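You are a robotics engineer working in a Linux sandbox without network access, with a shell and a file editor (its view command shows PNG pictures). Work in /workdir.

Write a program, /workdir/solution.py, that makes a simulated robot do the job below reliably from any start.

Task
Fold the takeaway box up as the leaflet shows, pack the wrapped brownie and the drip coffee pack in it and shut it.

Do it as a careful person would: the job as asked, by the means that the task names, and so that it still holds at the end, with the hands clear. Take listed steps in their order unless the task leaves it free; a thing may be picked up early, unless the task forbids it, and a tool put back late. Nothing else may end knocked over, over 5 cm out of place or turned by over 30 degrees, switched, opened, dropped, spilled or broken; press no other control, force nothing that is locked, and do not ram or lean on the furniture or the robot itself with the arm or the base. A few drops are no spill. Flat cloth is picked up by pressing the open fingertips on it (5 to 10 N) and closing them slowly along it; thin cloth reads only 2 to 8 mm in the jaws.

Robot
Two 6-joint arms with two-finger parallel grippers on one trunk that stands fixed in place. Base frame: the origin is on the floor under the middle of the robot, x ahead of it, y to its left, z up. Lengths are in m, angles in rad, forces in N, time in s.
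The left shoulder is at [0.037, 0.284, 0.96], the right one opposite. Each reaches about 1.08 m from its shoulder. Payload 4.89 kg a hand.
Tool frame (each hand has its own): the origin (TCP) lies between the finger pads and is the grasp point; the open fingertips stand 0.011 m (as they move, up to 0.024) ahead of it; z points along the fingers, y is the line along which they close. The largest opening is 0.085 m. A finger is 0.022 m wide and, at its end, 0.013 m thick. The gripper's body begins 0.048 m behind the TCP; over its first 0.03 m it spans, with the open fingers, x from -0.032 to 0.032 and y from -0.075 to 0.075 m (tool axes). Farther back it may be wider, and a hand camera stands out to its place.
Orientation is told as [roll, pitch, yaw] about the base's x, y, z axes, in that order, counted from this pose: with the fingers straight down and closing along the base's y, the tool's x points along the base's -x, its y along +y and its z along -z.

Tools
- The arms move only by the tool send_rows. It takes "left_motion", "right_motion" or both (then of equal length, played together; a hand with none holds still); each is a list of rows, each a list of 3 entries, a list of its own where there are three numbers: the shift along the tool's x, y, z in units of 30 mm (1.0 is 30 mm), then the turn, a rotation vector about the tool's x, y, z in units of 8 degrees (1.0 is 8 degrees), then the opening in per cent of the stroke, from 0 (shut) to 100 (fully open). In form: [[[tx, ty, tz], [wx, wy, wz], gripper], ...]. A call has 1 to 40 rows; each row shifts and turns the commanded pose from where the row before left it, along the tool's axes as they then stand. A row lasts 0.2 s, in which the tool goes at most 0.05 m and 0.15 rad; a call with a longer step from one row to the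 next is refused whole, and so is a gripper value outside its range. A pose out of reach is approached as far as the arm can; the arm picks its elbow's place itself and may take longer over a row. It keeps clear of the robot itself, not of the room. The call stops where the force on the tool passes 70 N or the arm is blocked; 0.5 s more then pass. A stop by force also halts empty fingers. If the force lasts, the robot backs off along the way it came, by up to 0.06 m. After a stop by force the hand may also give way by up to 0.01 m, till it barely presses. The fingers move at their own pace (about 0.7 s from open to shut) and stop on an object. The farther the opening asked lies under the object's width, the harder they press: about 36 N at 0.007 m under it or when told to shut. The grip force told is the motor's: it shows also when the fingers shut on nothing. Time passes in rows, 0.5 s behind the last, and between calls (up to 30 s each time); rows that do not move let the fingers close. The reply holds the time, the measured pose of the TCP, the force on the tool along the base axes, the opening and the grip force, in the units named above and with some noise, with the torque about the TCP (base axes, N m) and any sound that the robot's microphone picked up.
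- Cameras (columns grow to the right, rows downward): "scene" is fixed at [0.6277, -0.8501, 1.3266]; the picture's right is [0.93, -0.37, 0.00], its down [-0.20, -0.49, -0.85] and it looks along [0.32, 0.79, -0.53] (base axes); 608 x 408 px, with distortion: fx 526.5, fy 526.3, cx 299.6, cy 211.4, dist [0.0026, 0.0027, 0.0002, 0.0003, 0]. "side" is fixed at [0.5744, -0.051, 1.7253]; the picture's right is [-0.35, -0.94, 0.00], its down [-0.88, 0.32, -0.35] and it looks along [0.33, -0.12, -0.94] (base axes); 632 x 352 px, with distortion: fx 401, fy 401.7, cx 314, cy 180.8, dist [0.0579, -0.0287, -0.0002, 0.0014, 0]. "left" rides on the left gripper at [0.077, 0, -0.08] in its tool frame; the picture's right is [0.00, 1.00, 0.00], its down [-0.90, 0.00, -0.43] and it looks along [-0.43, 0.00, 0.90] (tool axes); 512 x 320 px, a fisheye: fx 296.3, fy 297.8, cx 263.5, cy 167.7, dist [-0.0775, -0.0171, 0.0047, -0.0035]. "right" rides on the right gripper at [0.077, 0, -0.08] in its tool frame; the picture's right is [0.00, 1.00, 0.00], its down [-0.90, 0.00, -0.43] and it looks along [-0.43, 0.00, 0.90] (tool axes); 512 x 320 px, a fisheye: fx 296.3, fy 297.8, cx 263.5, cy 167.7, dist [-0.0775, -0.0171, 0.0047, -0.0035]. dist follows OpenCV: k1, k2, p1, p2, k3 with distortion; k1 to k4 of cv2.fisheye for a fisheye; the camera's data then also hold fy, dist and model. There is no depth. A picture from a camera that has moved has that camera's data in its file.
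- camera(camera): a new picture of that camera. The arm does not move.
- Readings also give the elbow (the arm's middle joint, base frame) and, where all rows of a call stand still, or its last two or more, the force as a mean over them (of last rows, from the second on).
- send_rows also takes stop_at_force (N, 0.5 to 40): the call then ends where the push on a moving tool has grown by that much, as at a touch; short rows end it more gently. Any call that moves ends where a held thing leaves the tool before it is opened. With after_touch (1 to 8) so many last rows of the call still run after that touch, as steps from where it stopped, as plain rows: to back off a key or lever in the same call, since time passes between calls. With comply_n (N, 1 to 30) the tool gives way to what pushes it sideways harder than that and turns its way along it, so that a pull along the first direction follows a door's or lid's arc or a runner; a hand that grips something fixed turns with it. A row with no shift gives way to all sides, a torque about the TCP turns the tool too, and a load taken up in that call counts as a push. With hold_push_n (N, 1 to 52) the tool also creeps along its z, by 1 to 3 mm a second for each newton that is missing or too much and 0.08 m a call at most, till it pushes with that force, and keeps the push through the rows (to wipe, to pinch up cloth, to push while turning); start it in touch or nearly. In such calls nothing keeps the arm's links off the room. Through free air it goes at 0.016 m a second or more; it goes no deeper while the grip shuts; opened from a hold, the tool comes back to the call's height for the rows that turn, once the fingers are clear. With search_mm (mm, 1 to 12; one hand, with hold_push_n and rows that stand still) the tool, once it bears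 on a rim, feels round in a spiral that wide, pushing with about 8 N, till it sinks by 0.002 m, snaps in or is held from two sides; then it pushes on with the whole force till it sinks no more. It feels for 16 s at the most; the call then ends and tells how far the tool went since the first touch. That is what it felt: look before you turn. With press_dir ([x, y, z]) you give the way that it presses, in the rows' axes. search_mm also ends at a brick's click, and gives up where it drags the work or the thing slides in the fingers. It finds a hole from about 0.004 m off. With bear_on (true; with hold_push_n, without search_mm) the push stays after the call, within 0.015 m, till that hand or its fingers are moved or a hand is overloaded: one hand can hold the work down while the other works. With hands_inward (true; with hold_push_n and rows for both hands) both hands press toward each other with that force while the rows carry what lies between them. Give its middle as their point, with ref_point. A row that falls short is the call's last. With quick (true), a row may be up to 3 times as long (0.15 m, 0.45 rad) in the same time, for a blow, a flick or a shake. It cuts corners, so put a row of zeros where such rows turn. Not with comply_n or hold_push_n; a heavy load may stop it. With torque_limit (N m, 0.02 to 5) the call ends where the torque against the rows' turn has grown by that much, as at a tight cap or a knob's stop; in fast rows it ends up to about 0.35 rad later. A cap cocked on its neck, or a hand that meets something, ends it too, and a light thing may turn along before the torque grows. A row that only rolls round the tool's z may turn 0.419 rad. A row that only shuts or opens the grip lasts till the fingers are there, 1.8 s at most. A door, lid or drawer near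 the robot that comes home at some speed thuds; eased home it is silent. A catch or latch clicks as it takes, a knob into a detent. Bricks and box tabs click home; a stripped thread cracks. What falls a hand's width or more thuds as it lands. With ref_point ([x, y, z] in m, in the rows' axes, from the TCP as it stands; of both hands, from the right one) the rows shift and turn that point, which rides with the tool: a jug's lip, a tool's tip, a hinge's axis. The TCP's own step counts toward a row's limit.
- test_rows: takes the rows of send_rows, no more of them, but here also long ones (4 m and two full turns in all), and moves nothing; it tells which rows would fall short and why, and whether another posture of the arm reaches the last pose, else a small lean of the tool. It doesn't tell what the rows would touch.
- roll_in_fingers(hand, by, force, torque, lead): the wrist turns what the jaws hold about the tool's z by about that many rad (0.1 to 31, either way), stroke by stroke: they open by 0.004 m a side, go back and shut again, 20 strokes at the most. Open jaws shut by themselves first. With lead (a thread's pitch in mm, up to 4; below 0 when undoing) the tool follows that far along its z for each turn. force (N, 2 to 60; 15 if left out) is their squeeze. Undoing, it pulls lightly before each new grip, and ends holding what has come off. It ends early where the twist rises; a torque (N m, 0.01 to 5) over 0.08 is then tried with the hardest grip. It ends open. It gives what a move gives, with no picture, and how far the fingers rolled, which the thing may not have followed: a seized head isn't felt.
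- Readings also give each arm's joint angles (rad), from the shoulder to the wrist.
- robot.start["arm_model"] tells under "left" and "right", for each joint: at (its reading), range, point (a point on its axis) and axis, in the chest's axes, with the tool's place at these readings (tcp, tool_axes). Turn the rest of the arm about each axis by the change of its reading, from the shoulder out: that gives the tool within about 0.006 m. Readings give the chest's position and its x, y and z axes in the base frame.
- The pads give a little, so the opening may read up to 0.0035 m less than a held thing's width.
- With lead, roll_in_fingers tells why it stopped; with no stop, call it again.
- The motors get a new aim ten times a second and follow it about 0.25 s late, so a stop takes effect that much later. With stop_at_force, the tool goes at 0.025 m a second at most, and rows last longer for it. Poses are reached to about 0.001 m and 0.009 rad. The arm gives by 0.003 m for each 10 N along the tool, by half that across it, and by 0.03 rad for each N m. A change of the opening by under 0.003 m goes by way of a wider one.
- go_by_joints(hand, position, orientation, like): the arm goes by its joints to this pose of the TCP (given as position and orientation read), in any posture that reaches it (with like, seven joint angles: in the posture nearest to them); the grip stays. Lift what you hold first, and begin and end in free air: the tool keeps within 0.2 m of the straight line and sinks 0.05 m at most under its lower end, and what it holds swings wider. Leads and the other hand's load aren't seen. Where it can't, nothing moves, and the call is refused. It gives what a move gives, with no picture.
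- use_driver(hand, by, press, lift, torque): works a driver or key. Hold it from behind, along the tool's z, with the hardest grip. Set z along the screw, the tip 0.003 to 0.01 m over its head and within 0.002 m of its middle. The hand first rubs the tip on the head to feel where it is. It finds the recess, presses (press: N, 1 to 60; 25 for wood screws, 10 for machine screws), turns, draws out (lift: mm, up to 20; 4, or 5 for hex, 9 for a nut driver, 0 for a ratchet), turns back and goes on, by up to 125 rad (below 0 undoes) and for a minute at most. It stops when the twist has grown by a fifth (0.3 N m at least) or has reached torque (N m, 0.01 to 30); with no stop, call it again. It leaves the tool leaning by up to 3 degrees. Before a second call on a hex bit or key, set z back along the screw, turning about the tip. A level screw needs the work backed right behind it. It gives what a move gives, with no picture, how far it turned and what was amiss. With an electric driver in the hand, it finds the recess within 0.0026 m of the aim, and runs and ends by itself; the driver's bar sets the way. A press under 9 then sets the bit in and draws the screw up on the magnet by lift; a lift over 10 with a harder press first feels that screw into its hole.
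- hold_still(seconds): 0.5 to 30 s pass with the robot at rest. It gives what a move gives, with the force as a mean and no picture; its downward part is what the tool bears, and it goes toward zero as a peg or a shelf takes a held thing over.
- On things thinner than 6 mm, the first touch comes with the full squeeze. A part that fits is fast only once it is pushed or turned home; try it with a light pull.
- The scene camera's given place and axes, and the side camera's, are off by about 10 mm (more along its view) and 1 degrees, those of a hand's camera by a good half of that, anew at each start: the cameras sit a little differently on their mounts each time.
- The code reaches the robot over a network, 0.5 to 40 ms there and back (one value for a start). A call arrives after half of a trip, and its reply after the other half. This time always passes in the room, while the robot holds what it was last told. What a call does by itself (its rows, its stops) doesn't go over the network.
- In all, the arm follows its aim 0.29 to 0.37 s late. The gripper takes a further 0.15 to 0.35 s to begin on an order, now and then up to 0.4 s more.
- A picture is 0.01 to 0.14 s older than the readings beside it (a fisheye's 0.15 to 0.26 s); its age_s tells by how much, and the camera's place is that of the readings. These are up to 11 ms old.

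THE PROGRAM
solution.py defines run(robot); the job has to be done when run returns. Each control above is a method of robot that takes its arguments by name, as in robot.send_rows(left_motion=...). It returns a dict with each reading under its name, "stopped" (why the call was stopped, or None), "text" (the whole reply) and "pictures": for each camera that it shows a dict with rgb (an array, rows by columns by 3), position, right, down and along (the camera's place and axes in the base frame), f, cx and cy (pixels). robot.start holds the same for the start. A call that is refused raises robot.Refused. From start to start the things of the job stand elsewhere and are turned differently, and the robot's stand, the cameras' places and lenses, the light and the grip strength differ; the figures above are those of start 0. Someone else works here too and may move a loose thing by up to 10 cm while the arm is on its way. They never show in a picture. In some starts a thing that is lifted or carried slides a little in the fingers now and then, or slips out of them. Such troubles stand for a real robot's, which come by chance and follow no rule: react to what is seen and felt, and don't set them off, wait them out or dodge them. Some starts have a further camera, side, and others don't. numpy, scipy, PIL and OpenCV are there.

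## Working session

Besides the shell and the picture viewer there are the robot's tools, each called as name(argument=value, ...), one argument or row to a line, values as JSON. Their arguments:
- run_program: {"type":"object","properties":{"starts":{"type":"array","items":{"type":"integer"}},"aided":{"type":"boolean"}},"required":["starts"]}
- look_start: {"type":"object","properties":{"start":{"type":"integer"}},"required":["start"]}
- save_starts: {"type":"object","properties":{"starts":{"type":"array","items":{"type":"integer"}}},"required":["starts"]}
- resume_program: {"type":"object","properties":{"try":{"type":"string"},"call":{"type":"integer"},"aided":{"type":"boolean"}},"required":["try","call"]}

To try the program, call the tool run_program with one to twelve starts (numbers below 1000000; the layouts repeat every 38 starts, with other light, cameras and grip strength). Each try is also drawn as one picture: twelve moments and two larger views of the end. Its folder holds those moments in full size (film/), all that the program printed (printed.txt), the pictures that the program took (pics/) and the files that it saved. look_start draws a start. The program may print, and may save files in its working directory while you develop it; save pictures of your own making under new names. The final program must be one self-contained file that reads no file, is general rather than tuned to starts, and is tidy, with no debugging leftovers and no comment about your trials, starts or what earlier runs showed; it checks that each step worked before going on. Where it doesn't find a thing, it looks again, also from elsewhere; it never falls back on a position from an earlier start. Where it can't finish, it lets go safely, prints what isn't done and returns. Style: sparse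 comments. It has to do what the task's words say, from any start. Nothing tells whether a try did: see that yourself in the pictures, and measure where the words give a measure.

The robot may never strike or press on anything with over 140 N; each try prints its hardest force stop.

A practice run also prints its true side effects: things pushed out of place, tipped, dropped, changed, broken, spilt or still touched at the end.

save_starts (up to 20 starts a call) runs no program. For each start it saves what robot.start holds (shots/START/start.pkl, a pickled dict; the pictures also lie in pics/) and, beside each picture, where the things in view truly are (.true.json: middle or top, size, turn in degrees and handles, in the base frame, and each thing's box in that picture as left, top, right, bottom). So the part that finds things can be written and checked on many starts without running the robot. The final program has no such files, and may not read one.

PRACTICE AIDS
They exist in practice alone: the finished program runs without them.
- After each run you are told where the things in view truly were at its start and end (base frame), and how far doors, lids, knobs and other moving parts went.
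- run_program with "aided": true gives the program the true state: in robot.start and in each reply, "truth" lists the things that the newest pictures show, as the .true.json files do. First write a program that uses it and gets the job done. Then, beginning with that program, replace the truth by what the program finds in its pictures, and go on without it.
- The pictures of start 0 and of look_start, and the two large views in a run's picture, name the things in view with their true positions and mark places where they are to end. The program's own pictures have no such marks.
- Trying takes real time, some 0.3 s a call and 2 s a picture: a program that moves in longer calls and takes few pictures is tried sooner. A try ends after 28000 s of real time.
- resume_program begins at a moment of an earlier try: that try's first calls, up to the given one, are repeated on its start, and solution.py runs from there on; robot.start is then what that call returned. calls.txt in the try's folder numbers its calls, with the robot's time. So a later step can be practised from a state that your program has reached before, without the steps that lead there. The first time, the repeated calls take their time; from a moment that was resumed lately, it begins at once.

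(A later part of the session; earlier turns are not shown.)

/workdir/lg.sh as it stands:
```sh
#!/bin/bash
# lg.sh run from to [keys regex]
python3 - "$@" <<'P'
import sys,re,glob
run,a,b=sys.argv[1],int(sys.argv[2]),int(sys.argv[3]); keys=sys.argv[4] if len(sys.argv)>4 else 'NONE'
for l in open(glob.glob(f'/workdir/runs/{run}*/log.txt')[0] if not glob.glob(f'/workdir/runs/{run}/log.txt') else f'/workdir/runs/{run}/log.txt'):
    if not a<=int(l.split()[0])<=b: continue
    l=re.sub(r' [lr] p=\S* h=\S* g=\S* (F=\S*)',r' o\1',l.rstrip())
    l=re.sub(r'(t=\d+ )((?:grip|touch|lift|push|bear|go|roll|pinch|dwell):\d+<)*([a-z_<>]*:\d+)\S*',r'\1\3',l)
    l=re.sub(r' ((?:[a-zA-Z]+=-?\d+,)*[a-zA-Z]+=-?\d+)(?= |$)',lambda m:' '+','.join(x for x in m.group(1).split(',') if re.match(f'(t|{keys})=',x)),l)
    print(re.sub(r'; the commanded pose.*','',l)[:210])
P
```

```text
truly, at the end (base frame, m): takeaway box middle [0.744, -0.074, 0.749], turned -93.0 degrees; wrapped brownie middle [0.744, -0.073, 0.775], turned 86.0 degrees; takeaway box inside top [0.748, -0.074, 0.751], turned -93.0 degrees; drip coffee pack middle [0.744, -0.081, 0.759], turned 87.0 degrees; takeaway box right wall top middle [0.739, -0.159, 0.808], turned to 84.4 degrees (shut 90.0, open 0.0); takeaway box right lid wing middle [0.741, -0.15, 0.786], turned to 92.7 degrees (shut 90.0, open 0.0); takeaway box right outer wall middle [0.739, -0.162, 0.779], turned to 89.5 degrees (shut 90.0, open 0.0); takeaway box right front ear middle [0.713, -0.158, 0.778], turned to 89.3 degrees (shut 90.0, open 0.0); takeaway box right inner wall middle [0.74, -0.155, 0.78], turned to 94.8 degrees (shut 90.0, open 0.0); takeaway box right back ear middle [0.764, -0.16, 0.776], turned to 89.3 degrees (shut 90.0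, open 0.0); takeaway box lid middle [0.744, -0.074, 0.807], turned to 89.7 degrees (shut 90.0, open 0.0); takeaway box tuck flap middle [0.703, -0.072, 0.78], turned to 89.7 degrees (shut 90.0, open 0.0); takeaway box front wall middle [0.699, -0.072, 0.778], turned to 87.4 degrees (shut 90.0, open 0.0); takeaway box back wall middle [0.787, -0.077, 0.779], turned to 91.3 degrees (shut 90.0, open 0.0); takeaway box left wall top middle [0.749, 0.011, 0.808], turned to 85.4 degrees (shut 90.0, open 0.0); takeaway box left front ear middle [0.723, 0.012, 0.778], turned to 89.6 degrees (shut 90.0, open 0.0)
truly, parts that move: takeaway box left front ear turns from 90 (shut) to 0 (open) degrees: -0 at the start, -71.4 to 153.1 on the way, 89.6 at the end; takeaway box left inner wall turns from 90 (shut) to 0 (open) degrees: -0 at the start, -0 to 108.4 on the way, 93.8 at the end; takeaway box right inner wall turns from 90 (shut) to 0 (open) degrees: -0 at the start, -0.5 to 108.1 on the way, 94.8 at the end; takeaway box left wall top turns from 90 (shut) to 0 (open) degrees: -0 at the start, -0 to 98 on the way, 85.4 at the end; takeaway box right front ear turns from 90 (shut) to 0 (open) degrees: -0 at the start, -67.8 to 154.1 on the way, 89.3 at the end; takeaway box right wall top turns from 90 (shut) to 0 (open) degrees: -0 at the start, -0.4 to 98.7 on the way, 84.4 at the end; takeaway box left outer wall turns from 90 (shut) to 0 (open) degrees: 0 at the start, -0.1 to 90.5 on the way, 89.5 at the end; takeaway box right outer wall turns from 90 (shut) to 0 (open) degrees: 0 at the start, 0 to 90.5 on the way, 89.5 at the end
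real 2018 sim 973.5

start 32: the program ran to its end; ended at 908 s after 434 calls; force stops 0; side effects: none; picture: runs/082_start32/film.png
truly, at the start (base frame, m): takeaway box middle [0.748, -0.033, 0.749], turned -89.0 degrees; wrapped brownie middle [0.928, 0.172, 0.756], turned -9.0 degrees; takeaway box inside top [0.752, -0.033, 0.751], turned -89.0 degrees; drip coffee pack middle [0.847, -0.313, 0.756], turned -109.0 degrees; takeaway box left inner wall middle [0.746, 0.148, 0.749], turned to -0.0 degrees (shut 90.0, open 0.0); takeaway box right front ear middle [0.678, -0.138, 0.749], turned to -0.0 degrees (shut 90.0, open 0.0); takeaway box left wall top middle [0.746, 0.116, 0.749], turned to -0.0 degrees (shut 90.0, open 0.0); takeaway box right inner wall middle [0.75, -0.215, 0.749], turned to -0.0 degrees (shut 90.0, open 0.0); takeaway box left front ear middle [0.675, 0.069, 0.749], turned to -0.0 degrees (shut 90.0, open 0.0); takeaway box right wall top middle [0.75, -0.183, 0.749], turned to -0.0 degrees (shut 90.0, open 0.0); takeaway box left outer wall middle [0.746, 0.084, 0.749], turned to 0.0 degrees (shut 90.0, open 0.0); takeaway box right outer wall middle [0.749, -0.151, 0.749], turned to 0.0 degrees (shut 90.0, open 0.0); takeaway box left back ear middle [0.818, 0.071, 0.749], turned to 0.0 degrees (shut 90.0, open 0.0); takeaway box front wall middle [0.675, -0.034, 0.749], turned to 0.0 degrees (shut 90.0, open 0.0); takeaway box right back ear middle [0.821, -0.136, 0.749], turned to 0.0 degrees (shut 90.0, open 0.0); takeaway box left lid wing middle [0.891, 0.066, 0.749], turned to 0.0 degrees (shut 90.0, open 0.0)
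truly, at the end (base frame, m): takeaway box middle [0.7, -0.038, 0.749], turned -86.0 degrees; wrapped brownie middle [0.699, -0.031, 0.775], turned -86.0 degrees; takeaway box inside top [0.704, -0.037, 0.751], turned -86.0 degrees; drip coffee pack middle [0.7, -0.047, 0.759], turned -87.0 degrees; takeaway box right wall top middle [0.705, -0.123, 0.808], turned to 83.9 degrees (shut 90.0, open 0.0); takeaway box right lid wing middle [0.708, -0.113, 0.785], turned to 92.5 degrees (shut 90.0, open 0.0); takeaway box right outer wall middle [0.705, -0.126, 0.779], turned to 89.5 degrees (shut 90.0, open 0.0); takeaway box right front ear middle [0.68, -0.124, 0.777], turned to 89.3 degrees (shut 90.0, open 0.0); takeaway box right inner wall middle [0.705, -0.119, 0.78], turned to 95.4 degrees (shut 90.0, open 0.0); takeaway box right back ear middle [0.73, -0.121, 0.777], turned to 89.3 degrees (shut 90.0, open 0.0); takeaway box lid middle [0.701, -0.038, 0.805], turned to 92.6 degrees (shut 90.0, open 0.0); takeaway box front wall middle [0.656, -0.041, 0.778], turned to 90.2 degrees (shut 90.0, open 0.0); takeaway box tuck flap middle [0.659, -0.04, 0.778], turned to 86.8 degrees (shut 90.0, open 0.0); takeaway box back wall middle [0.743, -0.035, 0.779], turned to 90.4 degrees (shut 90.0, open 0.0); takeaway box left wall top middle [0.694, 0.047, 0.808], turned to 83.8 degrees (shut 90.0, open 0.0); takeaway box left front ear middle [0.669, 0.046, 0.777], turned to 89.3 degrees (shut 90.0, open 0.0)
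truly, parts that move: takeaway box left inner wall turns from 90 (shut) to 0 (open) degrees: -0 at the start, -0 to 108 on the way, 95.5 at the end; takeaway box right front ear turns from 90 (shut) to 0 (open) degrees: -0 at the start, -68.4 to 152.9 on the way, 89.3 at the end; takeaway box left wall top turns from 90 (shut) to 0 (open) degrees: -0 at the start, -0 to 98.9 on the way, 83.8 at the end; takeaway box right inner wall turns from 90 (shut) to 0 (open) degrees: -0 at the start, -0 to 108.5 on the way, 95.4 at the end; takeaway box left front ear turns from 90 (shut) to 0 (open) degrees: -0 at the start, -71.7 to 152.2 on the way, 89.3 at the end; takeaway box right wall top turns from 90 (shut) to 0 (open) degrees: -0 at the start, -0 to 99.2 on the way, 83.9 at the end; takeaway box left outer wall turns from 90 (shut) to 0 (open) degrees: 0 at the start, -0.1 to 90.5 on the way, 89.5 at the end; takeaway box right outer wall turns from 90 (shut) to 0 (open) degrees: 0 at the start, -0.1 to 90.5 on the way, 89.5 at the end
real 1927 sim 907.8

start 33: the program ran to its end; ended at 924 s after 455 calls; force stops 0; side effects: none; picture: runs/082_start33/film.png
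truly, at the start (base frame, m): takeaway box middle [0.8, -0.04, 0.749], turned -90.0 degrees; wrapped brownie middle [0.942, 0.249, 0.756], turned -133.0 degrees; takeaway box inside top [0.804, -0.04, 0.751], turned -90.0 degrees; drip coffee pack middle [0.997, -0.259, 0.756], turned 19.0 degrees; takeaway box left front ear middle [0.729, 0.064, 0.749], turned to -0.0 degrees (shut 90.0, open 0.0); takeaway box left inner wall middle [0.8, 0.141, 0.749], turned to -0.0 degrees (shut 90.0, open 0.0); takeaway box right front ear middle [0.729, -0.144, 0.749], turned to -0.0 degrees (shut 90.0, open 0.0); takeaway box left wall top middle [0.8, 0.11, 0.749], turned to -0.0 degrees (shut 90.0, open 0.0); takeaway box right inner wall middle [0.8, -0.221, 0.749], turned to -0.0 degrees (shut 90.0, open 0.0); takeaway box right wall top middle [0.8, -0.19, 0.749], turned to -0.0 degrees (shut 90.0, open 0.0); takeaway box left outer wall middle [0.8, 0.078, 0.749], turned to 0.0 degrees (shut 90.0, open 0.0); takeaway box right outer wall middle [0.8, -0.158, 0.749], turned to 0.0 degrees (shut 90.0, open 0.0); takeaway box front wall middle [0.727, -0.04, 0.749], turned to 0.0 degrees (shut 90.0, open 0.0); takeaway box left back ear middle [0.871, 0.064, 0.749], turned to 0.0 degrees (shut 90.0, open 0.0); takeaway box right back ear middle [0.871, -0.144, 0.749], turned to 0.0 degrees (shut 90.0, open 0.0)
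truly, at the end (base frame, m): takeaway box middle [0.761, -0.044, 0.749], turned -91.0 degrees; wrapped brownie middle [0.762, -0.041, 0.775], turned 89.0 degrees; takeaway box inside top [0.765, -0.044, 0.751], turned -91.0 degrees; drip coffee pack middle [0.76, -0.053, 0.759], turned 90.0 degrees; takeaway box right wall top middle [0.759, -0.129, 0.808], turned to 85.2 degrees (shut 90.0, open 0.0); takeaway box right lid wing middle [0.762, -0.121, 0.785], turned to 91.4 degrees (shut 90.0, open 0.0); takeaway box right outer wall middle [0.759, -0.133, 0.779], turned to 89.5 degrees (shut 90.0, open 0.0); takeaway box right front ear middle [0.733, -0.129, 0.778], turned to 89.3 degrees (shut 90.0, open 0.0); takeaway box right inner wall middle [0.759, -0.126, 0.78], turned to 94.0 degrees (shut 90.0, open 0.0); takeaway box right back ear middle [0.784, -0.13, 0.777], turned to 89.3 degrees (shut 90.0, open 0.0); takeaway box lid middle [0.762, -0.044, 0.806], turned to 92.5 degrees (shut 90.0, open 0.0); takeaway box tuck flap middle [0.72, -0.043, 0.778], turned to 86.9 degrees (shut 90.0, open 0.0); takeaway box front wall middle [0.716, -0.043, 0.778], turned to 87.9 degrees (shut 90.0, open 0.0); takeaway box back wall middle [0.805, -0.045, 0.779], turned to 90.2 degrees (shut 90.0, open 0.0); takeaway box left wall top middle [0.763, 0.041, 0.808], turned to 83.2 degrees (shut 90.0, open 0.0); takeaway box left front ear middle [0.737, 0.041, 0.778], turned to 89.4 degrees (shut 90.0, open 0.0)
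truly, parts that move: takeaway box left front ear turns from 90 (shut) to 0 (open) degrees: -0 at the start, -71.3 to 152.3 on the way, 89.4 at the end; takeaway box left inner wall turns from 90 (shut) to 0 (open) degrees: -0 at the start, -0.5 to 108.6 on the way, 96 at the end; takeaway box right front ear turns from 90 (shut) to 0 (open) degrees: -0 at the start, -66.3 to 150.6 on the way, 89.3 at the end; takeaway box left wall top turns from 90 (shut) to 0 (open) degrees: -0 at the start, -0.3 to 98 on the way, 83.2 at the end; takeaway box right inner wall turns from 90 (shut) to 0 (open) degrees: -0 at the start, -0 to 104.7 on the way, 94 at the end; takeaway box right wall top turns from 90 (shut) to 0 (open) degrees: -0 at the start, -0 to 98.7 on the way, 85.2 at the end; takeaway box left outer wall turns from 90 (shut) to 0 (open) degrees: 0 at the start, -0.1 to 90.5 on the way, 89.5 at the end; takeaway box right outer wall turns from 90 (shut) to 0 (open) degrees: 0 at the start, -0.1 to 90.5 on the way, 89.5 at the end
real 1967 sim 924.2

start 34: the program ran to its end; ended at 877 s after 431 calls; force stops 0; side effects: none; picture: runs/082_start34/film.png
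truly, at the start (base frame, m): takeaway box middle [0.743, 0.047, 0.749], turned -90.0 degrees; wrapped brownie middle [0.883, 0.265, 0.756], turned -79.0 degrees; takeaway box inside top [0.747, 0.047, 0.751], turned -90.0 degrees; drip coffee pack middle [0.891, -0.178, 0.756], turned 166.0 degrees; takeaway box left inner wall middle [0.742, 0.228, 0.749], turned to -0.0 degrees (shut 90.0, open 0.0); takeaway box left wall top middle [0.742, 0.197, 0.749], turned to -0.0 degrees (shut 90.0, open 0.0); takeaway box left front ear middle [0.671, 0.15, 0.749], turned to -0.0 degrees (shut 90.0, open 0.0); takeaway box right inner wall middle [0.745, -0.134, 0.749], turned to -0.0 degrees (shut 90.0, open 0.0); takeaway box left outer wall middle [0.742, 0.164, 0.749], turned to 0.0 degrees (shut 90.0, open 0.0); takeaway box right front ear middle [0.673, -0.058, 0.749], turned to -0.0 degrees (shut 90.0, open 0.0); takeaway box right wall top middle [0.744, -0.103, 0.749], turned to -0.0 degrees (shut 90.0, open 0.0); takeaway box right outer wall middle [0.744, -0.071, 0.749], turned to 0.0 degrees (shut 90.0, open 0.0); takeaway box left back ear middle [0.814, 0.151, 0.749], turned to 0.0 degrees (shut 90.0, open 0.0); takeaway box front wall middle [0.67, 0.046, 0.749], turned to 0.0 degrees (shut 90.0, open 0.0); takeaway box right back ear middle [0.815, -0.056, 0.749], turned to 0.0 degrees (shut 90.0, open 0.0); takeaway box left lid wing middle [0.886, 0.146, 0.749], turned to 0.0 degrees (shut 90.0, open 0.0)
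truly, at the end (base frame, m): takeaway box middle [0.695, 0.023, 0.749], turned -87.0 degrees; wrapped brownie middle [0.695, 0.023, 0.775], turned -87.0 degrees; takeaway box inside top [0.699, 0.024, 0.751], turned -87.0 degrees; drip coffee pack middle [0.695, 0.015, 0.759], turned -86.0 degrees; takeaway box right wall top middle [0.7, -0.062, 0.808], turned to 84.7 degrees (shut 90.0, open 0.0); takeaway box right lid wing middle [0.701, -0.053, 0.786], turned to 92.2 degrees (shut 90.0, open 0.0); takeaway box right outer wall middle [0.7, -0.065, 0.779], turned to 89.5 degrees (shut 90.0, open 0.0); takeaway box right front ear middle [0.674, -0.063, 0.777], turned to 89.3 degrees (shut 90.0, open 0.0); takeaway box right inner wall middle [0.699, -0.058, 0.78], turned to 94.6 degrees (shut 90.0, open 0.0); takeaway box right back ear middle [0.724, -0.06, 0.776], turned to 89.3 degrees (shut 90.0, open 0.0); takeaway box lid middle [0.695, 0.023, 0.806], turned to 90.4 degrees (shut 90.0, open 0.0); takeaway box tuck flap middle [0.654, 0.021, 0.779], turned to 89.2 degrees (shut 90.0, open 0.0); takeaway box front wall middle [0.651, 0.021, 0.778], turned to 89.1 degrees (shut 90.0, open 0.0); takeaway box back wall middle [0.738, 0.026, 0.779], turned to 91.3 degrees (shut 90.0, open 0.0); takeaway box left wall top middle [0.69, 0.108, 0.808], turned to 82.8 degrees (shut 90.0, open 0.0); takeaway box left front ear middle [0.665, 0.107, 0.777], turned to 89.5 degrees (shut 90.0, open 0.0)
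truly, parts that move: takeaway box left inner wall turns from 90 (shut) to 0 (open) degrees: -0 at the start, -0 to 108.2 on the way, 96.4 at the end; takeaway box left wall top turns from 90 (shut) to 0 (open) degrees: -0 at the start, -0 to 99 on the way, 82.8 at the end; takeaway box left front ear turns from 90 (shut) to 0 (open) degrees: -0 at the start, -69.7 to 156.2 on the way, 89.5 at the end; takeaway box right inner wall turns from 90 (shut) to 0 (open) degrees: -0 at the start, -0 to 105.8 on the way, 94.6 at the end; takeaway box left outer wall turns from 90 (shut) to 0 (open) degrees: 0 at the start, -0.1 to 90.5 on the way, 89.6 at the end; takeaway box right front ear turns from 90 (shut) to 0 (open) degrees: -0 at the start, -65 to 153.5 on the way, 89.3 at the end; takeaway box right wall top turns from 90 (shut) to 0 (open) degrees: -0 at the start, -0 to 98.2 on the way, 84.7 at the end; takeaway box right outer wall turns from 90 (shut) to 0 (open) degrees: 0 at the start, -0.1 to 90.5 on the way, 89.5 at the end
real 1888 sim 876.9

start 35: the program ran to its end; ended at 893 s after 444 calls; force stops 0; side effects: none; picture: runs/082_start35/film.png
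truly, at the start (base frame, m): takeaway box middle [0.75, -0.14, 0.749], turned -90.0 degrees; wrapped brownie middle [0.905, 0.073, 0.756], turned 100.0 degrees; takeaway box inside top [0.754, -0.14, 0.751], turned -90.0 degrees; drip coffee pack middle [0.923, -0.422, 0.756], turned 78.0 degrees; takeaway box right inner wall middle [0.75, -0.321, 0.749], turned to -0.0 degrees (shut 90.0, open 0.0); takeaway box right wall top middle [0.75, -0.29, 0.749], turned to -0.0 degrees (shut 90.0, open 0.0); takeaway box right front ear middle [0.679, -0.244, 0.749], turned to -0.0 degrees (shut 90.0, open 0.0); takeaway box right outer wall middle [0.75, -0.258, 0.749], turned to 0.0 degrees (shut 90.0, open 0.0); takeaway box right back ear middle [0.821, -0.244, 0.749], turned to 0.0 degrees (shut 90.0, open 0.0); takeaway box front wall middle [0.677, -0.14, 0.749], turned to 0.0 degrees (shut 90.0, open 0.0); takeaway box left front ear middle [0.679, -0.036, 0.749], turned to -0.0 degrees (shut 90.0, open 0.0); takeaway box left inner wall middle [0.75, 0.041, 0.749], turned to -0.0 degrees (shut 90.0, open 0.0); takeaway box right lid wing middle [0.894, -0.238, 0.749], turned to 0.0 degrees (shut 90.0, open 0.0); takeaway box left wall top middle [0.75, 0.01, 0.749], turned to -0.0 degrees (shut 90.0, open 0.0); takeaway box left outer wall middle [0.75, -0.022, 0.749], turned to 0.0 degrees (shut 90.0, open 0.0); takeaway box back wall middle [0.823, -0.14, 0.749], turned to -0.0 degrees (shut 90.0, open 0.0)
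truly, at the end (base frame, m): takeaway box middle [0.696, -0.124, 0.749], turned -87.0 degrees; wrapped brownie middle [0.696, -0.121, 0.775], turned 93.0 degrees; takeaway box inside top [0.7, -0.123, 0.751], turned -87.0 degrees; drip coffee pack middle [0.696, -0.134, 0.759], turned 93.0 degrees; takeaway box right wall top middle [0.7, -0.209, 0.808], turned to 84.2 degrees (shut 90.0, open 0.0); takeaway box right lid wing middle [0.701, -0.199, 0.785], turned to 92.4 degrees (shut 90.0, open 0.0); takeaway box right outer wall middle [0.7, -0.212, 0.779], turned to 89.5 degrees (shut 90.0, open 0.0); takeaway box right inner wall middle [0.699, -0.205, 0.78], turned to 95.0 degrees (shut 90.0, open 0.0); takeaway box right front ear middle [0.674, -0.21, 0.777], turned to 89.3 degrees (shut 90.0, open 0.0); takeaway box right back ear middle [0.724, -0.207, 0.776], turned to 89.3 degrees (shut 90.0, open 0.0); takeaway box lid middle [0.696, -0.123, 0.805], turned to 91.6 degrees (shut 90.0, open 0.0); takeaway box front wall middle [0.651, -0.126, 0.778], turned to 89.1 degrees (shut 90.0, open 0.0); takeaway box tuck flap middle [0.654, -0.125, 0.778], turned to 87.9 degrees (shut 90.0, open 0.0); takeaway box back wall middle [0.739, -0.121, 0.779], turned to 91.3 degrees (shut 90.0, open 0.0); takeaway box left wall top middle [0.692, -0.038, 0.808], turned to 85.2 degrees (shut 90.0, open 0.0); takeaway box left front ear middle [0.666, -0.04, 0.777], turned to 89.5 degrees (shut 90.0, open 0.0)
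truly, parts that move: takeaway box right inner wall turns from 90 (shut) to 0 (open) degrees: -0 at the start, -0 to 109 on the way, 95 at the end; takeaway box right wall top turns from 90 (shut) to 0 (open) degrees: -0 at the start, -0.1 to 98.7 on the way, 84.2 at the end; takeaway box right front ear turns from 90 (shut) to 0 (open) degrees: -0 at the start, -67.1 to 152 on the way, 89.3 at the end; takeaway box right outer wall turns from 90 (shut) to 0 (open) degrees: 0 at the start, 0 to 90.5 on the way, 89.5 at the end; takeaway box right back ear turns from 90 (shut) to 0 (open) degrees: 0 at the start, -78.1 to 151.1 on the way, 89.3 at the end; takeaway box front wall turns from 90 (shut) to 0 (open) degrees: 0 at the start, 0 to 158.7 on the way, 89.1 at the end; takeaway box left front ear turns from 90 (shut) to 0 (open) degrees: -0 at the start, -71.1 to 153.3 on the way, 89.5 at the end; takeaway box left inner wall turns from 90 (shut) to 0 (open) degrees: -0 at the start, -0 to 108.7 on the way, 94 at the end
real 1911 sim 893.3

start 36: the program ran to its end; ended at 1024 s after 500 calls; force stops 0; side effects: none; picture: runs/082_start36/film.png
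truly, at the start (base frame, m): takeaway box middle [0.75, 0.06, 0.749], turned -90.0 degrees; wrapped brownie middle [0.847, 0.301, 0.756], turned -111.0 degrees; takeaway box inside top [0.754, 0.06, 0.751], turned -90.0 degrees; drip coffee pack middle [0.848, -0.23, 0.756], turned 80.0 degrees; takeaway box right inner wall middle [0.75, -0.121, 0.749], turned to -0.0 degrees (shut 90.0, open 0.0); takeaway box right front ear middle [0.679, -0.044, 0.749], turned to -0.0 degrees (shut 90.0, open 0.0); takeaway box left front ear middle [0.679, 0.164, 0.749], turned to -0.0 degrees (shut 90.0, open 0.0); takeaway box right wall top middle [0.75, -0.09, 0.749], turned to -0.0 degrees (shut 90.0, open 0.0); takeaway box right outer wall middle [0.75, -0.058, 0.749], turned to 0.0 degrees (shut 90.0, open 0.0); takeaway box left inner wall middle [0.75, 0.241, 0.749], turned to -0.0 degrees (shut 90.0, open 0.0); takeaway box left wall top middle [0.75, 0.21, 0.749], turned to -0.0 degrees (shut 90.0, open 0.0); takeaway box left outer wall middle [0.75, 0.178, 0.749], turned to 0.0 degrees (shut 90.0, open 0.0); takeaway box front wall middle [0.677, 0.06, 0.749], turned to 0.0 degrees (shut 90.0, open 0.0); takeaway box right back ear middle [0.821, -0.044, 0.749], turned to 0.0 degrees (shut 90.0, open 0.0); takeaway box left back ear middle [0.821, 0.164, 0.749], turned to 0.0 degrees (shut 90.0, open 0.0); takeaway box right lid wing middle [0.894, -0.038, 0.749], turned to 0.0 degrees (shut 90.0, open 0.0)
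truly, at the end (base frame, m): takeaway box middle [0.738, -0.052, 0.749], turned -103.0 degrees; wrapped brownie middle [0.738, -0.044, 0.775], turned 77.0 degrees; takeaway box inside top [0.741, -0.053, 0.751], turned -103.0 degrees; drip coffee pack middle [0.733, -0.061, 0.759], turned 77.0 degrees; takeaway box right wall top middle [0.718, -0.135, 0.808], turned to 82.2 degrees (shut 90.0, open 0.0); takeaway box right lid wing middle [0.722, -0.126, 0.785], turned to 93.0 degrees (shut 90.0, open 0.0); takeaway box right outer wall middle [0.717, -0.138, 0.779], turned to 89.6 degrees (shut 90.0, open 0.0); takeaway box right front ear middle [0.693, -0.129, 0.777], turned to 89.3 degrees (shut 90.0, open 0.0); takeaway box right inner wall middle [0.719, -0.131, 0.78], turned to 97.0 degrees (shut 90.0, open 0.0); takeaway box right back ear middle [0.742, -0.14, 0.776], turned to 89.4 degrees (shut 90.0, open 0.0); takeaway box lid middle [0.738, -0.052, 0.806], turned to 91.3 degrees (shut 90.0, open 0.0); takeaway box tuck flap middle [0.697, -0.042, 0.778], turned to 88.3 degrees (shut 90.0, open 0.0); takeaway box front wall middle [0.694, -0.042, 0.778], turned to 88.4 degrees (shut 90.0, open 0.0); takeaway box back wall middle [0.78, -0.062, 0.779], turned to 91.3 degrees (shut 90.0, open 0.0); takeaway box left wall top middle [0.757, 0.031, 0.808], turned to 83.4 degrees (shut 90.0, open 0.0); takeaway box left outer wall middle [0.758, 0.034, 0.779], turned to 89.6 degrees (shut 90.0, open 0.0)
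truly, parts that move: takeaway box right inner wall turns from 90 (shut) to 0 (open) degrees: -0 at the start, -0.2 to 108.2 on the way, 97 at the end; takeaway box right front ear turns from 90 (shut) to 0 (open) degrees: -0 at the start, -69.7 to 153.9 on the way, 89.3 at the end; takeaway box left front ear turns from 90 (shut) to 0 (open) degrees: -0 at the start, -71.2 to 156.9 on the way, 89.7 at the end; takeaway box right wall top turns from 90 (shut) to 0 (open) degrees: -0 at the start, -0.3 to 98.9 on the way, 82.2 at the end; takeaway box right outer wall turns from 90 (shut) to 0 (open) degrees: 0 at the start, -0.1 to 90.5 on the way, 89.6 at the end; takeaway box left inner wall turns from 90 (shut) to 0 (open) degrees: -0 at the start, -0 to 110.6 on the way, 95.9 at the end; takeaway box left wall top turns from 90 (shut) to 0 (open) degrees: -0 at the start, -0 to 99.3 on the way, 83.4 at the end; takeaway box left outer wall turns from 90 (shut) to 0 (open) degrees: 0 at the start, -0.1 to 90.5 on the way, 89.6 at the end
real 2079 sim 1023.7

start 37: the program ran to its end; ended at 884 s after 430 calls; force stops 0; side effects: none; picture: runs/082_start37/film.png
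truly, at the start (base frame, m): takeaway box middle [0.75, -0.09, 0.749], turned -90.0 degrees; wrapped brownie middle [0.866, 0.148, 0.756], turned -152.0 degrees; takeaway box inside top [0.754, -0.09, 0.751], turned -90.0 degrees; drip coffee pack middle [0.923, -0.287, 0.756], turned 164.0 degrees; takeaway box left front ear middle [0.679, 0.014, 0.749], turned to -0.0 degrees (shut 90.0, open 0.0); takeaway box right front ear middle [0.679, -0.194, 0.749], turned to -0.0 degrees (shut 90.0, open 0.0); takeaway box left inner wall middle [0.75, 0.091, 0.749], turned to -0.0 degrees (shut 90.0, open 0.0); takeaway box right inner wall middle [0.75, -0.271, 0.749], turned to -0.0 degrees (shut 90.0, open 0.0); takeaway box right wall top middle [0.75, -0.24, 0.749], turned to -0.0 degrees (shut 90.0, open 0.0); takeaway box left wall top middle [0.75, 0.06, 0.749], turned to -0.0 degrees (shut 90.0, open 0.0); takeaway box right outer wall middle [0.75, -0.208, 0.749], turned to 0.0 degrees (shut 90.0, open 0.0); takeaway box left outer wall middle [0.75, 0.028, 0.749], turned to 0.0 degrees (shut 90.0, open 0.0); takeaway box front wall middle [0.677, -0.09, 0.749], turned to 0.0 degrees (shut 90.0, open 0.0); takeaway box right back ear middle [0.821, -0.194, 0.749], turned to 0.0 degrees (shut 90.0, open 0.0); takeaway box left back ear middle [0.821, 0.014, 0.749], turned to 0.0 degrees (shut 90.0, open 0.0)
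truly, at the end (base frame, m): takeaway box middle [0.693, -0.092, 0.749], turned -87.0 degrees; wrapped brownie middle [0.693, -0.082, 0.775], turned 92.0 degrees; takeaway box inside top [0.697, -0.091, 0.751], turned -87.0 degrees; drip coffee pack middle [0.693, -0.102, 0.759], turned -87.0 degrees; takeaway box right wall top middle [0.697, -0.177, 0.808], turned to 82.9 degrees (shut 90.0, open 0.0); takeaway box right lid wing middle [0.699, -0.167, 0.785], turned to 94.6 degrees (shut 90.0, open 0.0); takeaway box right outer wall middle [0.697, -0.18, 0.779], turned to 89.6 degrees (shut 90.0, open 0.0); takeaway box right front ear middle [0.672, -0.178, 0.777], turned to 89.3 degrees (shut 90.0, open 0.0); takeaway box right inner wall middle [0.697, -0.173, 0.78], turned to 96.4 degrees (shut 90.0, open 0.0); takeaway box right back ear middle [0.722, -0.175, 0.776], turned to 89.4 degrees (shut 90.0, open 0.0); takeaway box lid middle [0.694, -0.092, 0.805], turned to 91.6 degrees (shut 90.0, open 0.0); takeaway box front wall middle [0.649, -0.094, 0.778], turned to 89.1 degrees (shut 90.0, open 0.0); takeaway box tuck flap middle [0.652, -0.094, 0.778], turned to 87.9 degrees (shut 90.0, open 0.0); takeaway box back wall middle [0.737, -0.09, 0.779], turned to 91.3 degrees (shut 90.0, open 0.0); takeaway box left wall top middle [0.689, -0.006, 0.808], turned to 84.4 degrees (shut 90.0, open 0.0); takeaway box left front ear middle [0.664, -0.008, 0.777], turned to 89.4 degrees (shut 90.0, open 0.0)
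truly, parts that move: takeaway box left front ear turns from 90 (shut) to 0 (open) degrees: -0 at the start, -72 to 151.8 on the way, 89.4 at the end; takeaway box right front ear turns from 90 (shut) to 0 (open) degrees: -0 at the start, -68.4 to 155.2 on the way, 89.3 at the end; takeaway box left inner wall turns from 90 (shut) to 0 (open) degrees: -0 at the start, -0 to 107.2 on the way, 94.8 at the end; takeaway box right inner wall turns from 90 (shut) to 0 (open) degrees: -0 at the start, -0 to 101.1 on the way, 96.4 at the end; takeaway box right wall top turns from 90 (shut) to 0 (open) degrees: -0 at the start, -0.1 to 98.9 on the way, 82.9 at the end; takeaway box left wall top turns from 90 (shut) to 0 (open) degrees: -0 at the start, -0 to 98.3 on the way, 84.4 at the end; takeaway box right outer wall turns from 90 (shut) to 0 (open) degrees: 0 at the start, 0 to 90.5 on the way, 89.6 at the end; takeaway box left outer wall turns from 90 (shut) to 0 (open) degrees: 0 at the start, -0.1 to 90.5 on the way, 89.5 at the end
real 1930 sim 884.0
```

```bash
cd /workdir && for s in 24 26 27 28 29 31 32 33 34 35 36 37; do echo -n "$s: "; awk '/^==/{st=$2} /look/{if(match($0,/front=[0-9]+\/[0-9]+/)){v=substr($0,RSTART+6,RLENGTH-6); if(st>=5) last[st]=v}} END{for(i=5;i<20;i++) if(i in last) printf "%d:%s ",i,last[i]; print ""}' runs/082_start$s/report.txt; done; grep -A12 '== 17' runs/082_start26/report.txt | sed -E 's/ (e[FB][LR]|o[LR])=\S*//g' | cut -c1-220
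```

```text
24: 5:82/84 6:91/88 7:91/88 8:91/88 9:91/88 10:91/88 11:91/88 12:91/88 13:91/88 14:91/88 15:91/88 16:91/88 17:91/88 18:91/89 19:91/89 
26: 5:86/83 6:91/91 7:91/91 8:91/91 9:91/91 10:91/91 11:91/91 12:91/91 13:91/91 14:91/91 15:91/90 16:91/90 17:91/90 18:91/91 19:91/89 
27: 5:86/84 6:91/90 7:91/90 8:91/90 9:91/90 10:91/90 11:91/89 12:91/89 13:91/89 14:91/89 15:91/89 16:91/89 17:91/89 18:91/86 19:91/86 
28: 5:84/83 6:91/89 7:91/89 8:91/89 9:91/89 10:91/89 11:91/89 12:91/89 13:91/89 14:91/89 15:91/89 16:91/89 17:91/88 18:91/84 19:91/84 
29: 5:85/84 6:90/91 7:90/91 8:90/90 9:90/90 10:90/90 11:90/90 12:90/90 13:90/90 14:90/90 15:90/89 16:90/89 17:90/89 18:90/90 19:90/89 
31: 5:84/84 6:90/90 7:90/90 8:90/90 9:90/90 10:90/90 11:90/90 12:90/90 13:90/90 14:90/90 15:90/90 16:90/90 17:90/90 18:90/87 19:90/87 
32: 5:85/84 6:90/90 7:90/90 8:90/90 9:90/90 10:90/90 11:90/90 12:90/90 13:90/90 14:90/90 15:90/90 16:90/90 17:90/90 18:90/90 19:90/90 
33: 5:82/84 6:91/90 7:91/90 8:91/90 9:91/90 10:91/90 11:91/90 12:91/90 13:91/90 14:91/90 15:91/90 16:91/90 17:91/90 18:91/88 19:91/88 
34: 5:82/84 6:90/90 7:90/90 8:90/90 9:90/90 10:90/90 11:90/90 12:90/90 13:90/90 14:90/90 15:90/90 16:90/90 17:90/90 18:90/91 19:90/89 
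35: 5:84/84 6:91/90 7:91/90 8:91/90 9:91/90 10:91/90 11:91/90 12:91/90 13:91/90 14:91/90 15:91/90 16:91/90 17:91/90 18:91/91 19:91/89 
36: 5:86/84 6:90/89 7:90/89 8:90/88 9:90/88 10:90/88 11:90/88 12:90/88 13:90/88 14:90/88 15:90/88 16:90/88 17:90/88 18:90/88 19:90/88 
37: 5:83/84 6:91/89 7:91/89 8:91/89 9:91/89 10:91/89 11:91/89 12:91/89 13:91/89 14:91/89 15:91/89 16:91/89 17:91/89 18:91/89 19:91/89 
== 17 swing the lid over (call 388)
#395 t=802 look 0.91 at 708,42,4 err [-0.8, 0.7, 0.1, 0.8]  front=91/90 back=89/87 lid=-51/-52 flap=56/52 tL=82/86 iL=98/93 wL=95/92 tR=82/84 iR=98/? wR=95/92
#401 t=824 look 0.82 at 710,42,6 err [1.0, 5.1, 0.1, 1.4]  front=91/90 back=88/91 lid=52/46 flap=44/54 tL=82/91 iL=98/88 wL=95/92 tR=82/84 iR=98/? wR=95/92
== 18 tuck the flap in (call 401)
#416 t=858 look 0.81 at 737,48,25 err [-1.2, -2.3, 0.1, -0.5]  front=91/91 back=90/91 lid=56/52 flap=37/46 tL=82/91 iL=98/88 wL=93/92 tR=82/84 iR=98/? wR=93/92
While trying to tuck the flap in: a fold does not stand as it should
   withdraw at call 416 ['confirm:823']
#423 t=869 look 0.89 at 736,51,25 err [-1.2, 0.0, 0.1, -0.3]  front=91/91 back=91/91 lid=53/52 flap=44/46 tL=82/91 iL=98/? wL=91/92 tR=82/84 iR=98/95 wR=93/92
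#430 t=881 look 0.90 at 736,51,25 err [-0.9, -0.1, 0.1, -0.1]  front=91/91 back=91/91 lid=53/52 flap=44/46 tL=82/91 iL=98/88 wL=91/92 tR=82/84 iR=98/? wR=93/92
#445 t=915 look 0.84 at 736,51,26 err [-0.8, 0.7, 0.1, 0.3]  front=91/91 back=81/82 lid=93/100 flap=85/79 tL=82/91 iL=98/88 wL=93/92 tR=82/84 iR=98/? wR=93/?
== 19 square the box (call 445)
#452 t=924 look 0.84 at 736,51,26 err [-1.0, 0.4, 0.1, 0.3]  front=91/91 back=81/82 lid=93/99 flap=85/79 tL=82/91 iL=98/88 wL=93/92 tR=82/84 iR=98/? wR=93/?
#465 t=947 look 0.92 at 734,50,25 err [-0.7, 0.6, 0.1, -0.0]  front=91/89 back=91/91 lid=85/90 flap=88/90 tL=82/91 iL=98/? wL=93/? tR=82/84 iR=98/95 wR=93/92
```

```bash
cd /workdir && cat src/d_poses.py
```

```text
LID_HINGE = vec(43, 0, 59.8)
LID, FLAP, WING_LEAD = 84.5, 51.5, 12
FINGERTIPS = vec(*[(a * x, b * y, z) for a in (1, -1) for b in (1, -1) for x, y, z in ((11, 6.35, 0), (9, 13, -4))])
ONE_FINGER = vec(*[(a * x, y, z) for a in (1, -1) for x, y, z in ((11, -3, 0), (11, 3.35, 0), (9, 10, -4))])


class Hold(NamedTuple):
    """A press on the card 9 mm under the pose, reached by the shifts in via, or a pinch on a wall."""
    pose: Pose
    force: float
    via: tuple = ()
    pinch: bool = False


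HOLD_FRONT = Hold(tip_at((-33, -20, 12), lean(-30), 85, x=11), 40, ((0, 0, 60),))
HOLD_REAR = Hold(tip_at((36, 70, 12), lean(), 85, x=-11), 40, ((-30, 0, 20), (-20, 0, 0)))


def hold_side(s):
    return Hold(tip_at((0, 80 * s, 12), lean(), 85), 35)


def hold_wall(s):
    return Hold(tip_at((-8, 84.7 * s, 23), lean(-12), 9.7).opened(30), 12, pinch=True)


def hold_rim(s):
    return Hold(tip_at((0, 89.5 * s, 69.3), lean(0, 25 * s, -90 * s), x=-2.7), 30, ((0, 50 * s, 72),))


def tab_grip(s):
    """The open fingers stand over the two cut edges at the end of a flat side."""
    return tip_at((0, 198 * s, 12), lean(spin=-90 * s), 85)


def tips_on(point, normal, R):
    return tip_at(point - normal * (FINGERTIPS @ R.T @ normal).min(), R)


def finger_on(s, point, normal, R):
    return point - normal * (ONE_FINGER * (1, -s, 1) @ R.T @ normal).min()


def camera_pose(eye, target, spin=0, gap=0):
    along = unit(vec(*target) - eye)
    right = unit(heading(90 + spin) - along * (heading(90 + spin) @ along))
    R = turn(right, 25.5) @ frame(along, right)
    return Pose(vec(*eye) - R @ vec(77, 0, -80), R, gap)


def lid_axes(back, lid):
    return vec(44, 0, HALF) + 58 * way(back), way(back + lid), way(back + lid + 90)


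def wing_edge(s, back, lid, press=0, tilt=20, up=0, v=97):
    hinge, along, inner = lid_axes(back, lid)
    point = hinge + (77 - (v - 78) * 0.327 - press) * along + s * v * V - HALF * inner
    return tip_at(point, turn(Z, 18 * s) @ lean(0, tilt * s), x=11, y=0 if up else 6.35 * s, up=up)


def lid_pinch(back, slope, gap=0, sink=1):
    hinge, along, inner = lid_axes(back, slope - back)
    R = frame(V - along, inner)
    return Pose(hinge + 62 * along - 50 * V - sink * Z, R, gap).back(24)


def front_edge(a, press=0, tilt=0, up=0):
    point = vec(-44, -50, HALF) + (58.3 - press) * way(180 - a) + HALF * way(270 - a)
    return tip_at(point, lean(-tilt), x=-11, up=up)


def front_face(s, a, tilt=45):
    R = lean(-min(tilt, np.interp(a, (60, 100, 150), (45, 35, 20))), s * np.interp(a, (60, 120), (0, 18)))
    point = vec(-44, 50 * s, HALF) + np.interp(a, (40, 90, 150), (50, 42, 44)) * way(180 - a) + HALF * way(270 - a)
    return tips_on(point, way(270 - a), R)


def between_walls(s, u, z):
    return tip_at((u, 58 * s, z), lean(0, 18 * s))


def ear_face(k, s, a, wall=90):
    """k is +1 for an ear of the back wall and -1 for one of the front wall."""
    up, inner = vec(k * cos(wall), 0, sin(wall)), vec(-k * sin(wall), 0, cos(wall))
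    e = max(a, -4)
    along, normal = cos(e) * s * V + sin(e) * inner, sin(e) * s * V - cos(e) * inner
    swing = 40 * vec(k * (sin(e) - sin(a)), s * (cos(a) - cos(e)), 0)
    R = turn(Z, -k * s * np.interp(a, (-30, 0, 60), (4, 12, 0))) @ lean(
        -k * np.interp(a, (60, 130), (0, 6)), s * np.interp(a, (-20, 0, 60, 130), (53, 51, 44, 28)))
    point = vec(44 * k, 85 * s, HALF) + 10 * up + np.interp(a, (0, 90), (30, 27)) * along + HALF * normal + swing
    return tips_on(point, normal, R).at_height(np.interp(a, (-50, -5, 30, 60, 100, 120, 150), (10, 5.5, 8, 13, 19, 19, 13)))


def side_point(s, outer, top, inner, reach):
    """A point on the outside of the side's inner wall, and the normal there."""
    def along(a):
        return vec(0, s * cos(a), sin(a))
    normal = along(outer + top + inner - 90)
    hinge = vec(0, 88 * s, HALF) + 58.3 * along(outer) + 6.7 * along(outer + top)
    return hinge + reach * along(outer + top + inner) + HALF * normal, normal


def side_edge(s, inner, press=0):
    return tip_at(side_point(s, 0, 0, inner, 59 - press)[0], lean(spin=-90 * s), x=-11)


def side_flat(s, outer, inner, lap=14):
    point = side_point(s, outer, 0, inner, 59)[0] + (0, s * lap * np.tan(np.radians(max(outer + inner - 90, 0))), -lap)
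    return tip_at(point, lean(spin=-90 * s), x=-11)


def side_face(s, outer, top, inner, reach, tilt, gap):
    R = lean(0, s * tilt)
    return tip_at(finger_on(s, *side_point(s, outer, top, inner, reach), R), R, gap, y=-s * (gap / 2 + 3))


def side_pinch(s, gap, z, tilt):
    width = max(gap, 9.7)
    return tip_at((0, s * (90.5 if gap else 89.5), z), lean(0, s * tilt), width, y=s * width / 2).opened(gap)


def flap_pinch(s, slope, a, gap=0):
    along = way(slope + a)
    R = frame(-cos(30) * s * V - sin(30) * along, -s * way(slope + a + 90))
    return Pose(LID_HINGE + LID * way(slope) + 24 * along + 48 * s * V, R, gap).back(24)


def wing_pinch(s, slope, a, gap=0):
    inner = way(slope + 90)
    along = s * cos(a) * V + sin(a) * inner
    R = frame(-cos(30) * along - sin(30) * way(slope), sin(a) * V - s * cos(a) * inner)
    return Pose(LID_HINGE + 46 * way(slope) + 77 * s * V + 20 * along, R, gap).back(24)


def wing_face(s, slope, a, gap=45):
    """With no gap given, the second finger backs the lid."""
    inner, R = way(slope + 90), wing_pinch(s, slope, WING_LEAD).R
    normal, crease = s * sin(a) * V - cos(a) * inner, LID_HINGE + 50 * way(slope) + 77 * s * V
    point = finger_on(s, crease + 35 * (s * cos(a) * V + sin(a) * inner) + HALF * normal, normal, R)
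    if gap is None:
        gap = s * (crease - point) @ R[:, 1] - 1
    return tip_at(point, R, gap, y=-s * (gap / 2 + 3))


def lid_back(s, slope):
    R = lean(0, 25 * s)
    if slope < 90:
        return tip_at(LID_HINGE + (LID + HALF) * way(slope) + 10 * s * V, R, x=11, up=18)
    return tips_on(LID_HINGE + 68 * way(slope) + HALF * way(slope - 90) + 16 * s * V, way(slope - 90), R)


def flap_tip(s, u, z, tilt):
    pose = tip_at((0, 32 * s, 0), lean(tilt, 18 * s)).at_height(z)
    corner = pose.p + pose.R @ vec(-11, 0, 24)
    contact = corner + pose.R[:, 2] * (z + 8 - corner[2]) / pose.R[2, 2]
    return pose.shift(u=u - contact[0])


def lid_top(s, u, z):
    return tip_at((u, 35 * s, 0), lean(0, 25 * s, -90 * s)).at_height(z)


def back_face(s, u):
    return tip_at((u, 0, 0), lean(0, 22 * s), x=11).at_height(45)
```

```bash
cd /workdir && ./lg.sh 082_start26 393 416 'front|back|lid|flap'; echo; ./lg.sh 082_start28 402 425 'front|back|lid|flap'
```

```text
393 t=799 relax:464 l* p=[0,103,79] h=52.8 g=0.1/33.0 F=[1,1,31] oF=[0,0,0] front=90,back=87,lid=-52,flap=52
394 t=802 look:805 oF=[1,0,30] r* p=[-28,-147,194] h=157.7 g=85.3/0.0 F=[1,0,0] front=90,back=87,lid=-52,flap=52
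396 t=805 swing_lid:1123 oF=[-5,0,31] r* p=[137,-13,113] h=88.6 g=0.0/35.0 F=[0,0,0] flap=54,lid=-53,back=91,front=90
397 t=810 swing_lid:1124 oF=[-2,-2,30] r* p=[-21,-26,103] h=78.3 g=0.0/34.8 F=[1,-1,1] lid=81,flap=54,front=90
398 t=819 swing_lid:1125 oF=[-1,-2,29] oF=[-1,1,1] lid=80,flap=54,front=90
399 t=822 swing_lid:1126 oF=[0,1,29] r* p=[20,-26,172] h=147.3 g=0.0/35.0 F=[1,0,-1] lid=46,flap=54,front=90,back=91
400 t=824 look:805 oF=[-1,0,29] r* p=[-27,-149,193] h=156.9 g=85.2/0.0 F=[0,0,0] lid=46,flap=54,front=90,back=91
402 t=826 tuck_flap:1133 oF=[0,0,29] r* p=[-90,-39,124] h=97.2 g=0.0/34.9 F=[0,1,0] flap=54,lid=46,front=90
403 t=827 tuck_flap:1133 oF=[1,0,29] r* p=[-90,-39,124] h=97.3 g=0.0/35.0 F=[1,0,1] flap=54,lid=46,front=90
404 t=831 tuck_flap:1134 oF=[1,2,29] r* p=[-50,-40,90] h=65.0 g=0.0/32.9 F=[-4,-3,0] flap=102,front=91,lid=42
405 t=833 tuck_flap:1136 oF=[-1,-2,28] r* p=[-49,-40,67] h=41.9 g=0.0/34.7 F=[-3,-1,1] flap=102,front=91
406 t=835 tuck_flap:1137 l* p=[-1,102,96] h=70.1 g=0.1/32.3 F=[1,0,0] oF=[0,-1,1] front=91,flap=75,lid=66
407 t=836 tuck_flap:1138 l* p=[9,44,150] h=124.1 g=0.1/31.7 F=[0,-1,0] oF=[0,0,0] front=91,flap=74,lid=66
408 t=840 tuck_flap:1139 l* p=[5,45,103] h=77.1 g=0.1/31.7 F=[0,-1,2] oF=[-1,1,0] flap=61,front=91,lid=77,back=89
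409 t=841 tuck_flap:1140 oF=[0,0,2] r* p=[-48,-39,59] h=33.6 g=0.0/34.3 F=[-2,-1,-1] flap=60,front=91,lid=77,back=89
410 t=843 tuck_flap:1141 oF=[0,0,1] r* p=[-72,-130,109] h=83.7 g=0.0/35.0 F=[0,0,0] lid=77,flap=58,front=91,back=90
411 t=845 tuck_flap:1142 l* p=[-6,44,90] h=63.2 g=0.1/32.7 F=[4,0,13] oF=[0,0,0] lid=86,flap=44,front=91,back=91
412 t=854 tuck_flap:1143 oF=[2,0,12] oF=[0,0,1] lid=86,flap=39,front=91,back=91
413 t=855 tuck_flap:1144 l* p=[-7,44,109] h=82.2 g=0.1/31.9 F=[1,0,1] oF=[0,0,0] lid=72,flap=46,front=91,back=91
414 t=856 tuck_flap:1145 l* p=[0,133,130] h=104.0 g=0.1/32.2 F=[-1,1,0] oF=[1,0,0] flap=46,lid=52,front=91
415 t=858 look:805 oF=[0,0,0] r* p=[-27,-149,194] h=158.3 g=85.0/0.0 F=[0,0,0] lid=52,flap=46,back=91,front=91

402 t=808 look:805 oF=[2,0,29] r* p=[-27,-148,192] h=156.9 g=85.0/0.1 F=[0,0,0] lid=41,flap=52,front=88,back=91
404 t=811 tuck_flap:1133 oF=[0,3,29] r* p=[-83,-38,130] h=103.3 g=0.1/15.1 F=[0,1,0] flap=52,lid=41,front=88,back=91
405 t=812 tuck_flap:1133 oF=[0,3,29] r* p=[-83,-38,130] h=103.1 g=0.1/15.0 F=[-1,0,0] flap=52,lid=41,front=88,back=91
406 t=815 tuck_flap:1134 oF=[1,2,28] r* p=[-49,-40,89] h=64.3 g=0.1/16.4 F=[-2,0,1] flap=106,front=88,lid=39
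407 t=817 tuck_flap:1136 oF=[2,1,30] r* p=[-48,-40,83] h=58.0 g=0.1/16.4 F=[-4,-1,15] flap=108,front=90,lid=43
408 t=819 tuck_flap:1137 l* p=[-2,103,96] h=69.9 g=0.0/20.9 F=[0,0,1] oF=[-3,-1,16] flap=108,front=90,lid=43
409 t=820 tuck_flap:1138 l* p=[10,43,151] h=125.1 g=0.0/21.3 F=[-1,0,0] oF=[-3,-1,15] flap=109,front=90,lid=43,back=90
410 t=824 tuck_flap:1139 l* p=[4,45,103] h=76.5 g=0.0/21.1 F=[-1,0,2] oF=[-3,-1,15] flap=100,lid=75,front=90
411 t=825 tuck_flap:1140 oF=[-1,0,2] r* p=[-48,-40,84] h=59.4 g=0.1/15.0 F=[2,0,3] flap=100,lid=76,front=90
412 t=827 tuck_flap:1141 oF=[0,0,1] r* p=[-73,-130,132] h=107.4 g=0.1/15.1 F=[0,-1,-1] lid=76,flap=96,back=88,front=84
413 t=829 tuck_flap:1142 l* p=[-8,45,85] h=58.9 g=0.0/16.3 F=[0,0,2] oF=[0,0,0] lid=92,flap=87,front=84,back=90
414 t=837 tuck_flap:1143 oF=[0,0,2] oF=[1,0,0] lid=92,flap=87,front=84,back=90
415 t=839 tuck_flap:1144 l* p=[-8,45,109] h=82.5 g=0.0/21.4 F=[0,1,0] oF=[0,0,0] lid=92,flap=87,front=84,back=90
416 t=840 tuck_flap:1145 l* p=[-1,132,132] h=105.4 g=0.0/20.7 F=[0,0,1] oF=[1,0,-1] lid=92
417 t=842 look:805 oF=[0,0,-1] r* p=[-27,-149,193] h=157.2 g=85.2/0.0 F=[0,0,0] lid=92,back=90,flap=87,front=84
419 t=844 press:899 l* p=[0,102,91] h=64.2 g=0.0/21.3 F=[-1,0,0] oF=[-1,0,1] lid=92,flap=87,back=90,front=84
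420 t=845 press:899 l* p=[1,102,91] h=64.4 g=0.0/20.7 F=[0,0,0] oF=[0,-1,0] lid=92,flap=87,back=90,front=84
421 t=846 press:900 l* p=[1,102,81] h=54.2 g=0.0/15.7 F=[0,1,0] oF=[0,0,0] lid=92,flap=87,back=90,front=84 stopped in row 6 (left hand): the force on the tool changed by as much as was asked
422 t=848 press:903 l* p=[1,102,79] h=53.0 g=0.0/16.0 F=[-8,2,29] oF=[-1,0,0] lid=92,flap=87,back=90,front=84
423 t=850 relax:464 l* p=[1,103,79] h=53.0 g=0.0/16.4 F=[2,0,29] oF=[0,0,0] lid=92,flap=87,back=90,front=84
424 t=851 look:805 oF=[1,2,28] r* p=[-28,-149,193] h=157.8 g=85.2/0.1 F=[0,0,-1] lid=92,flap=87,back=90,front=84
```

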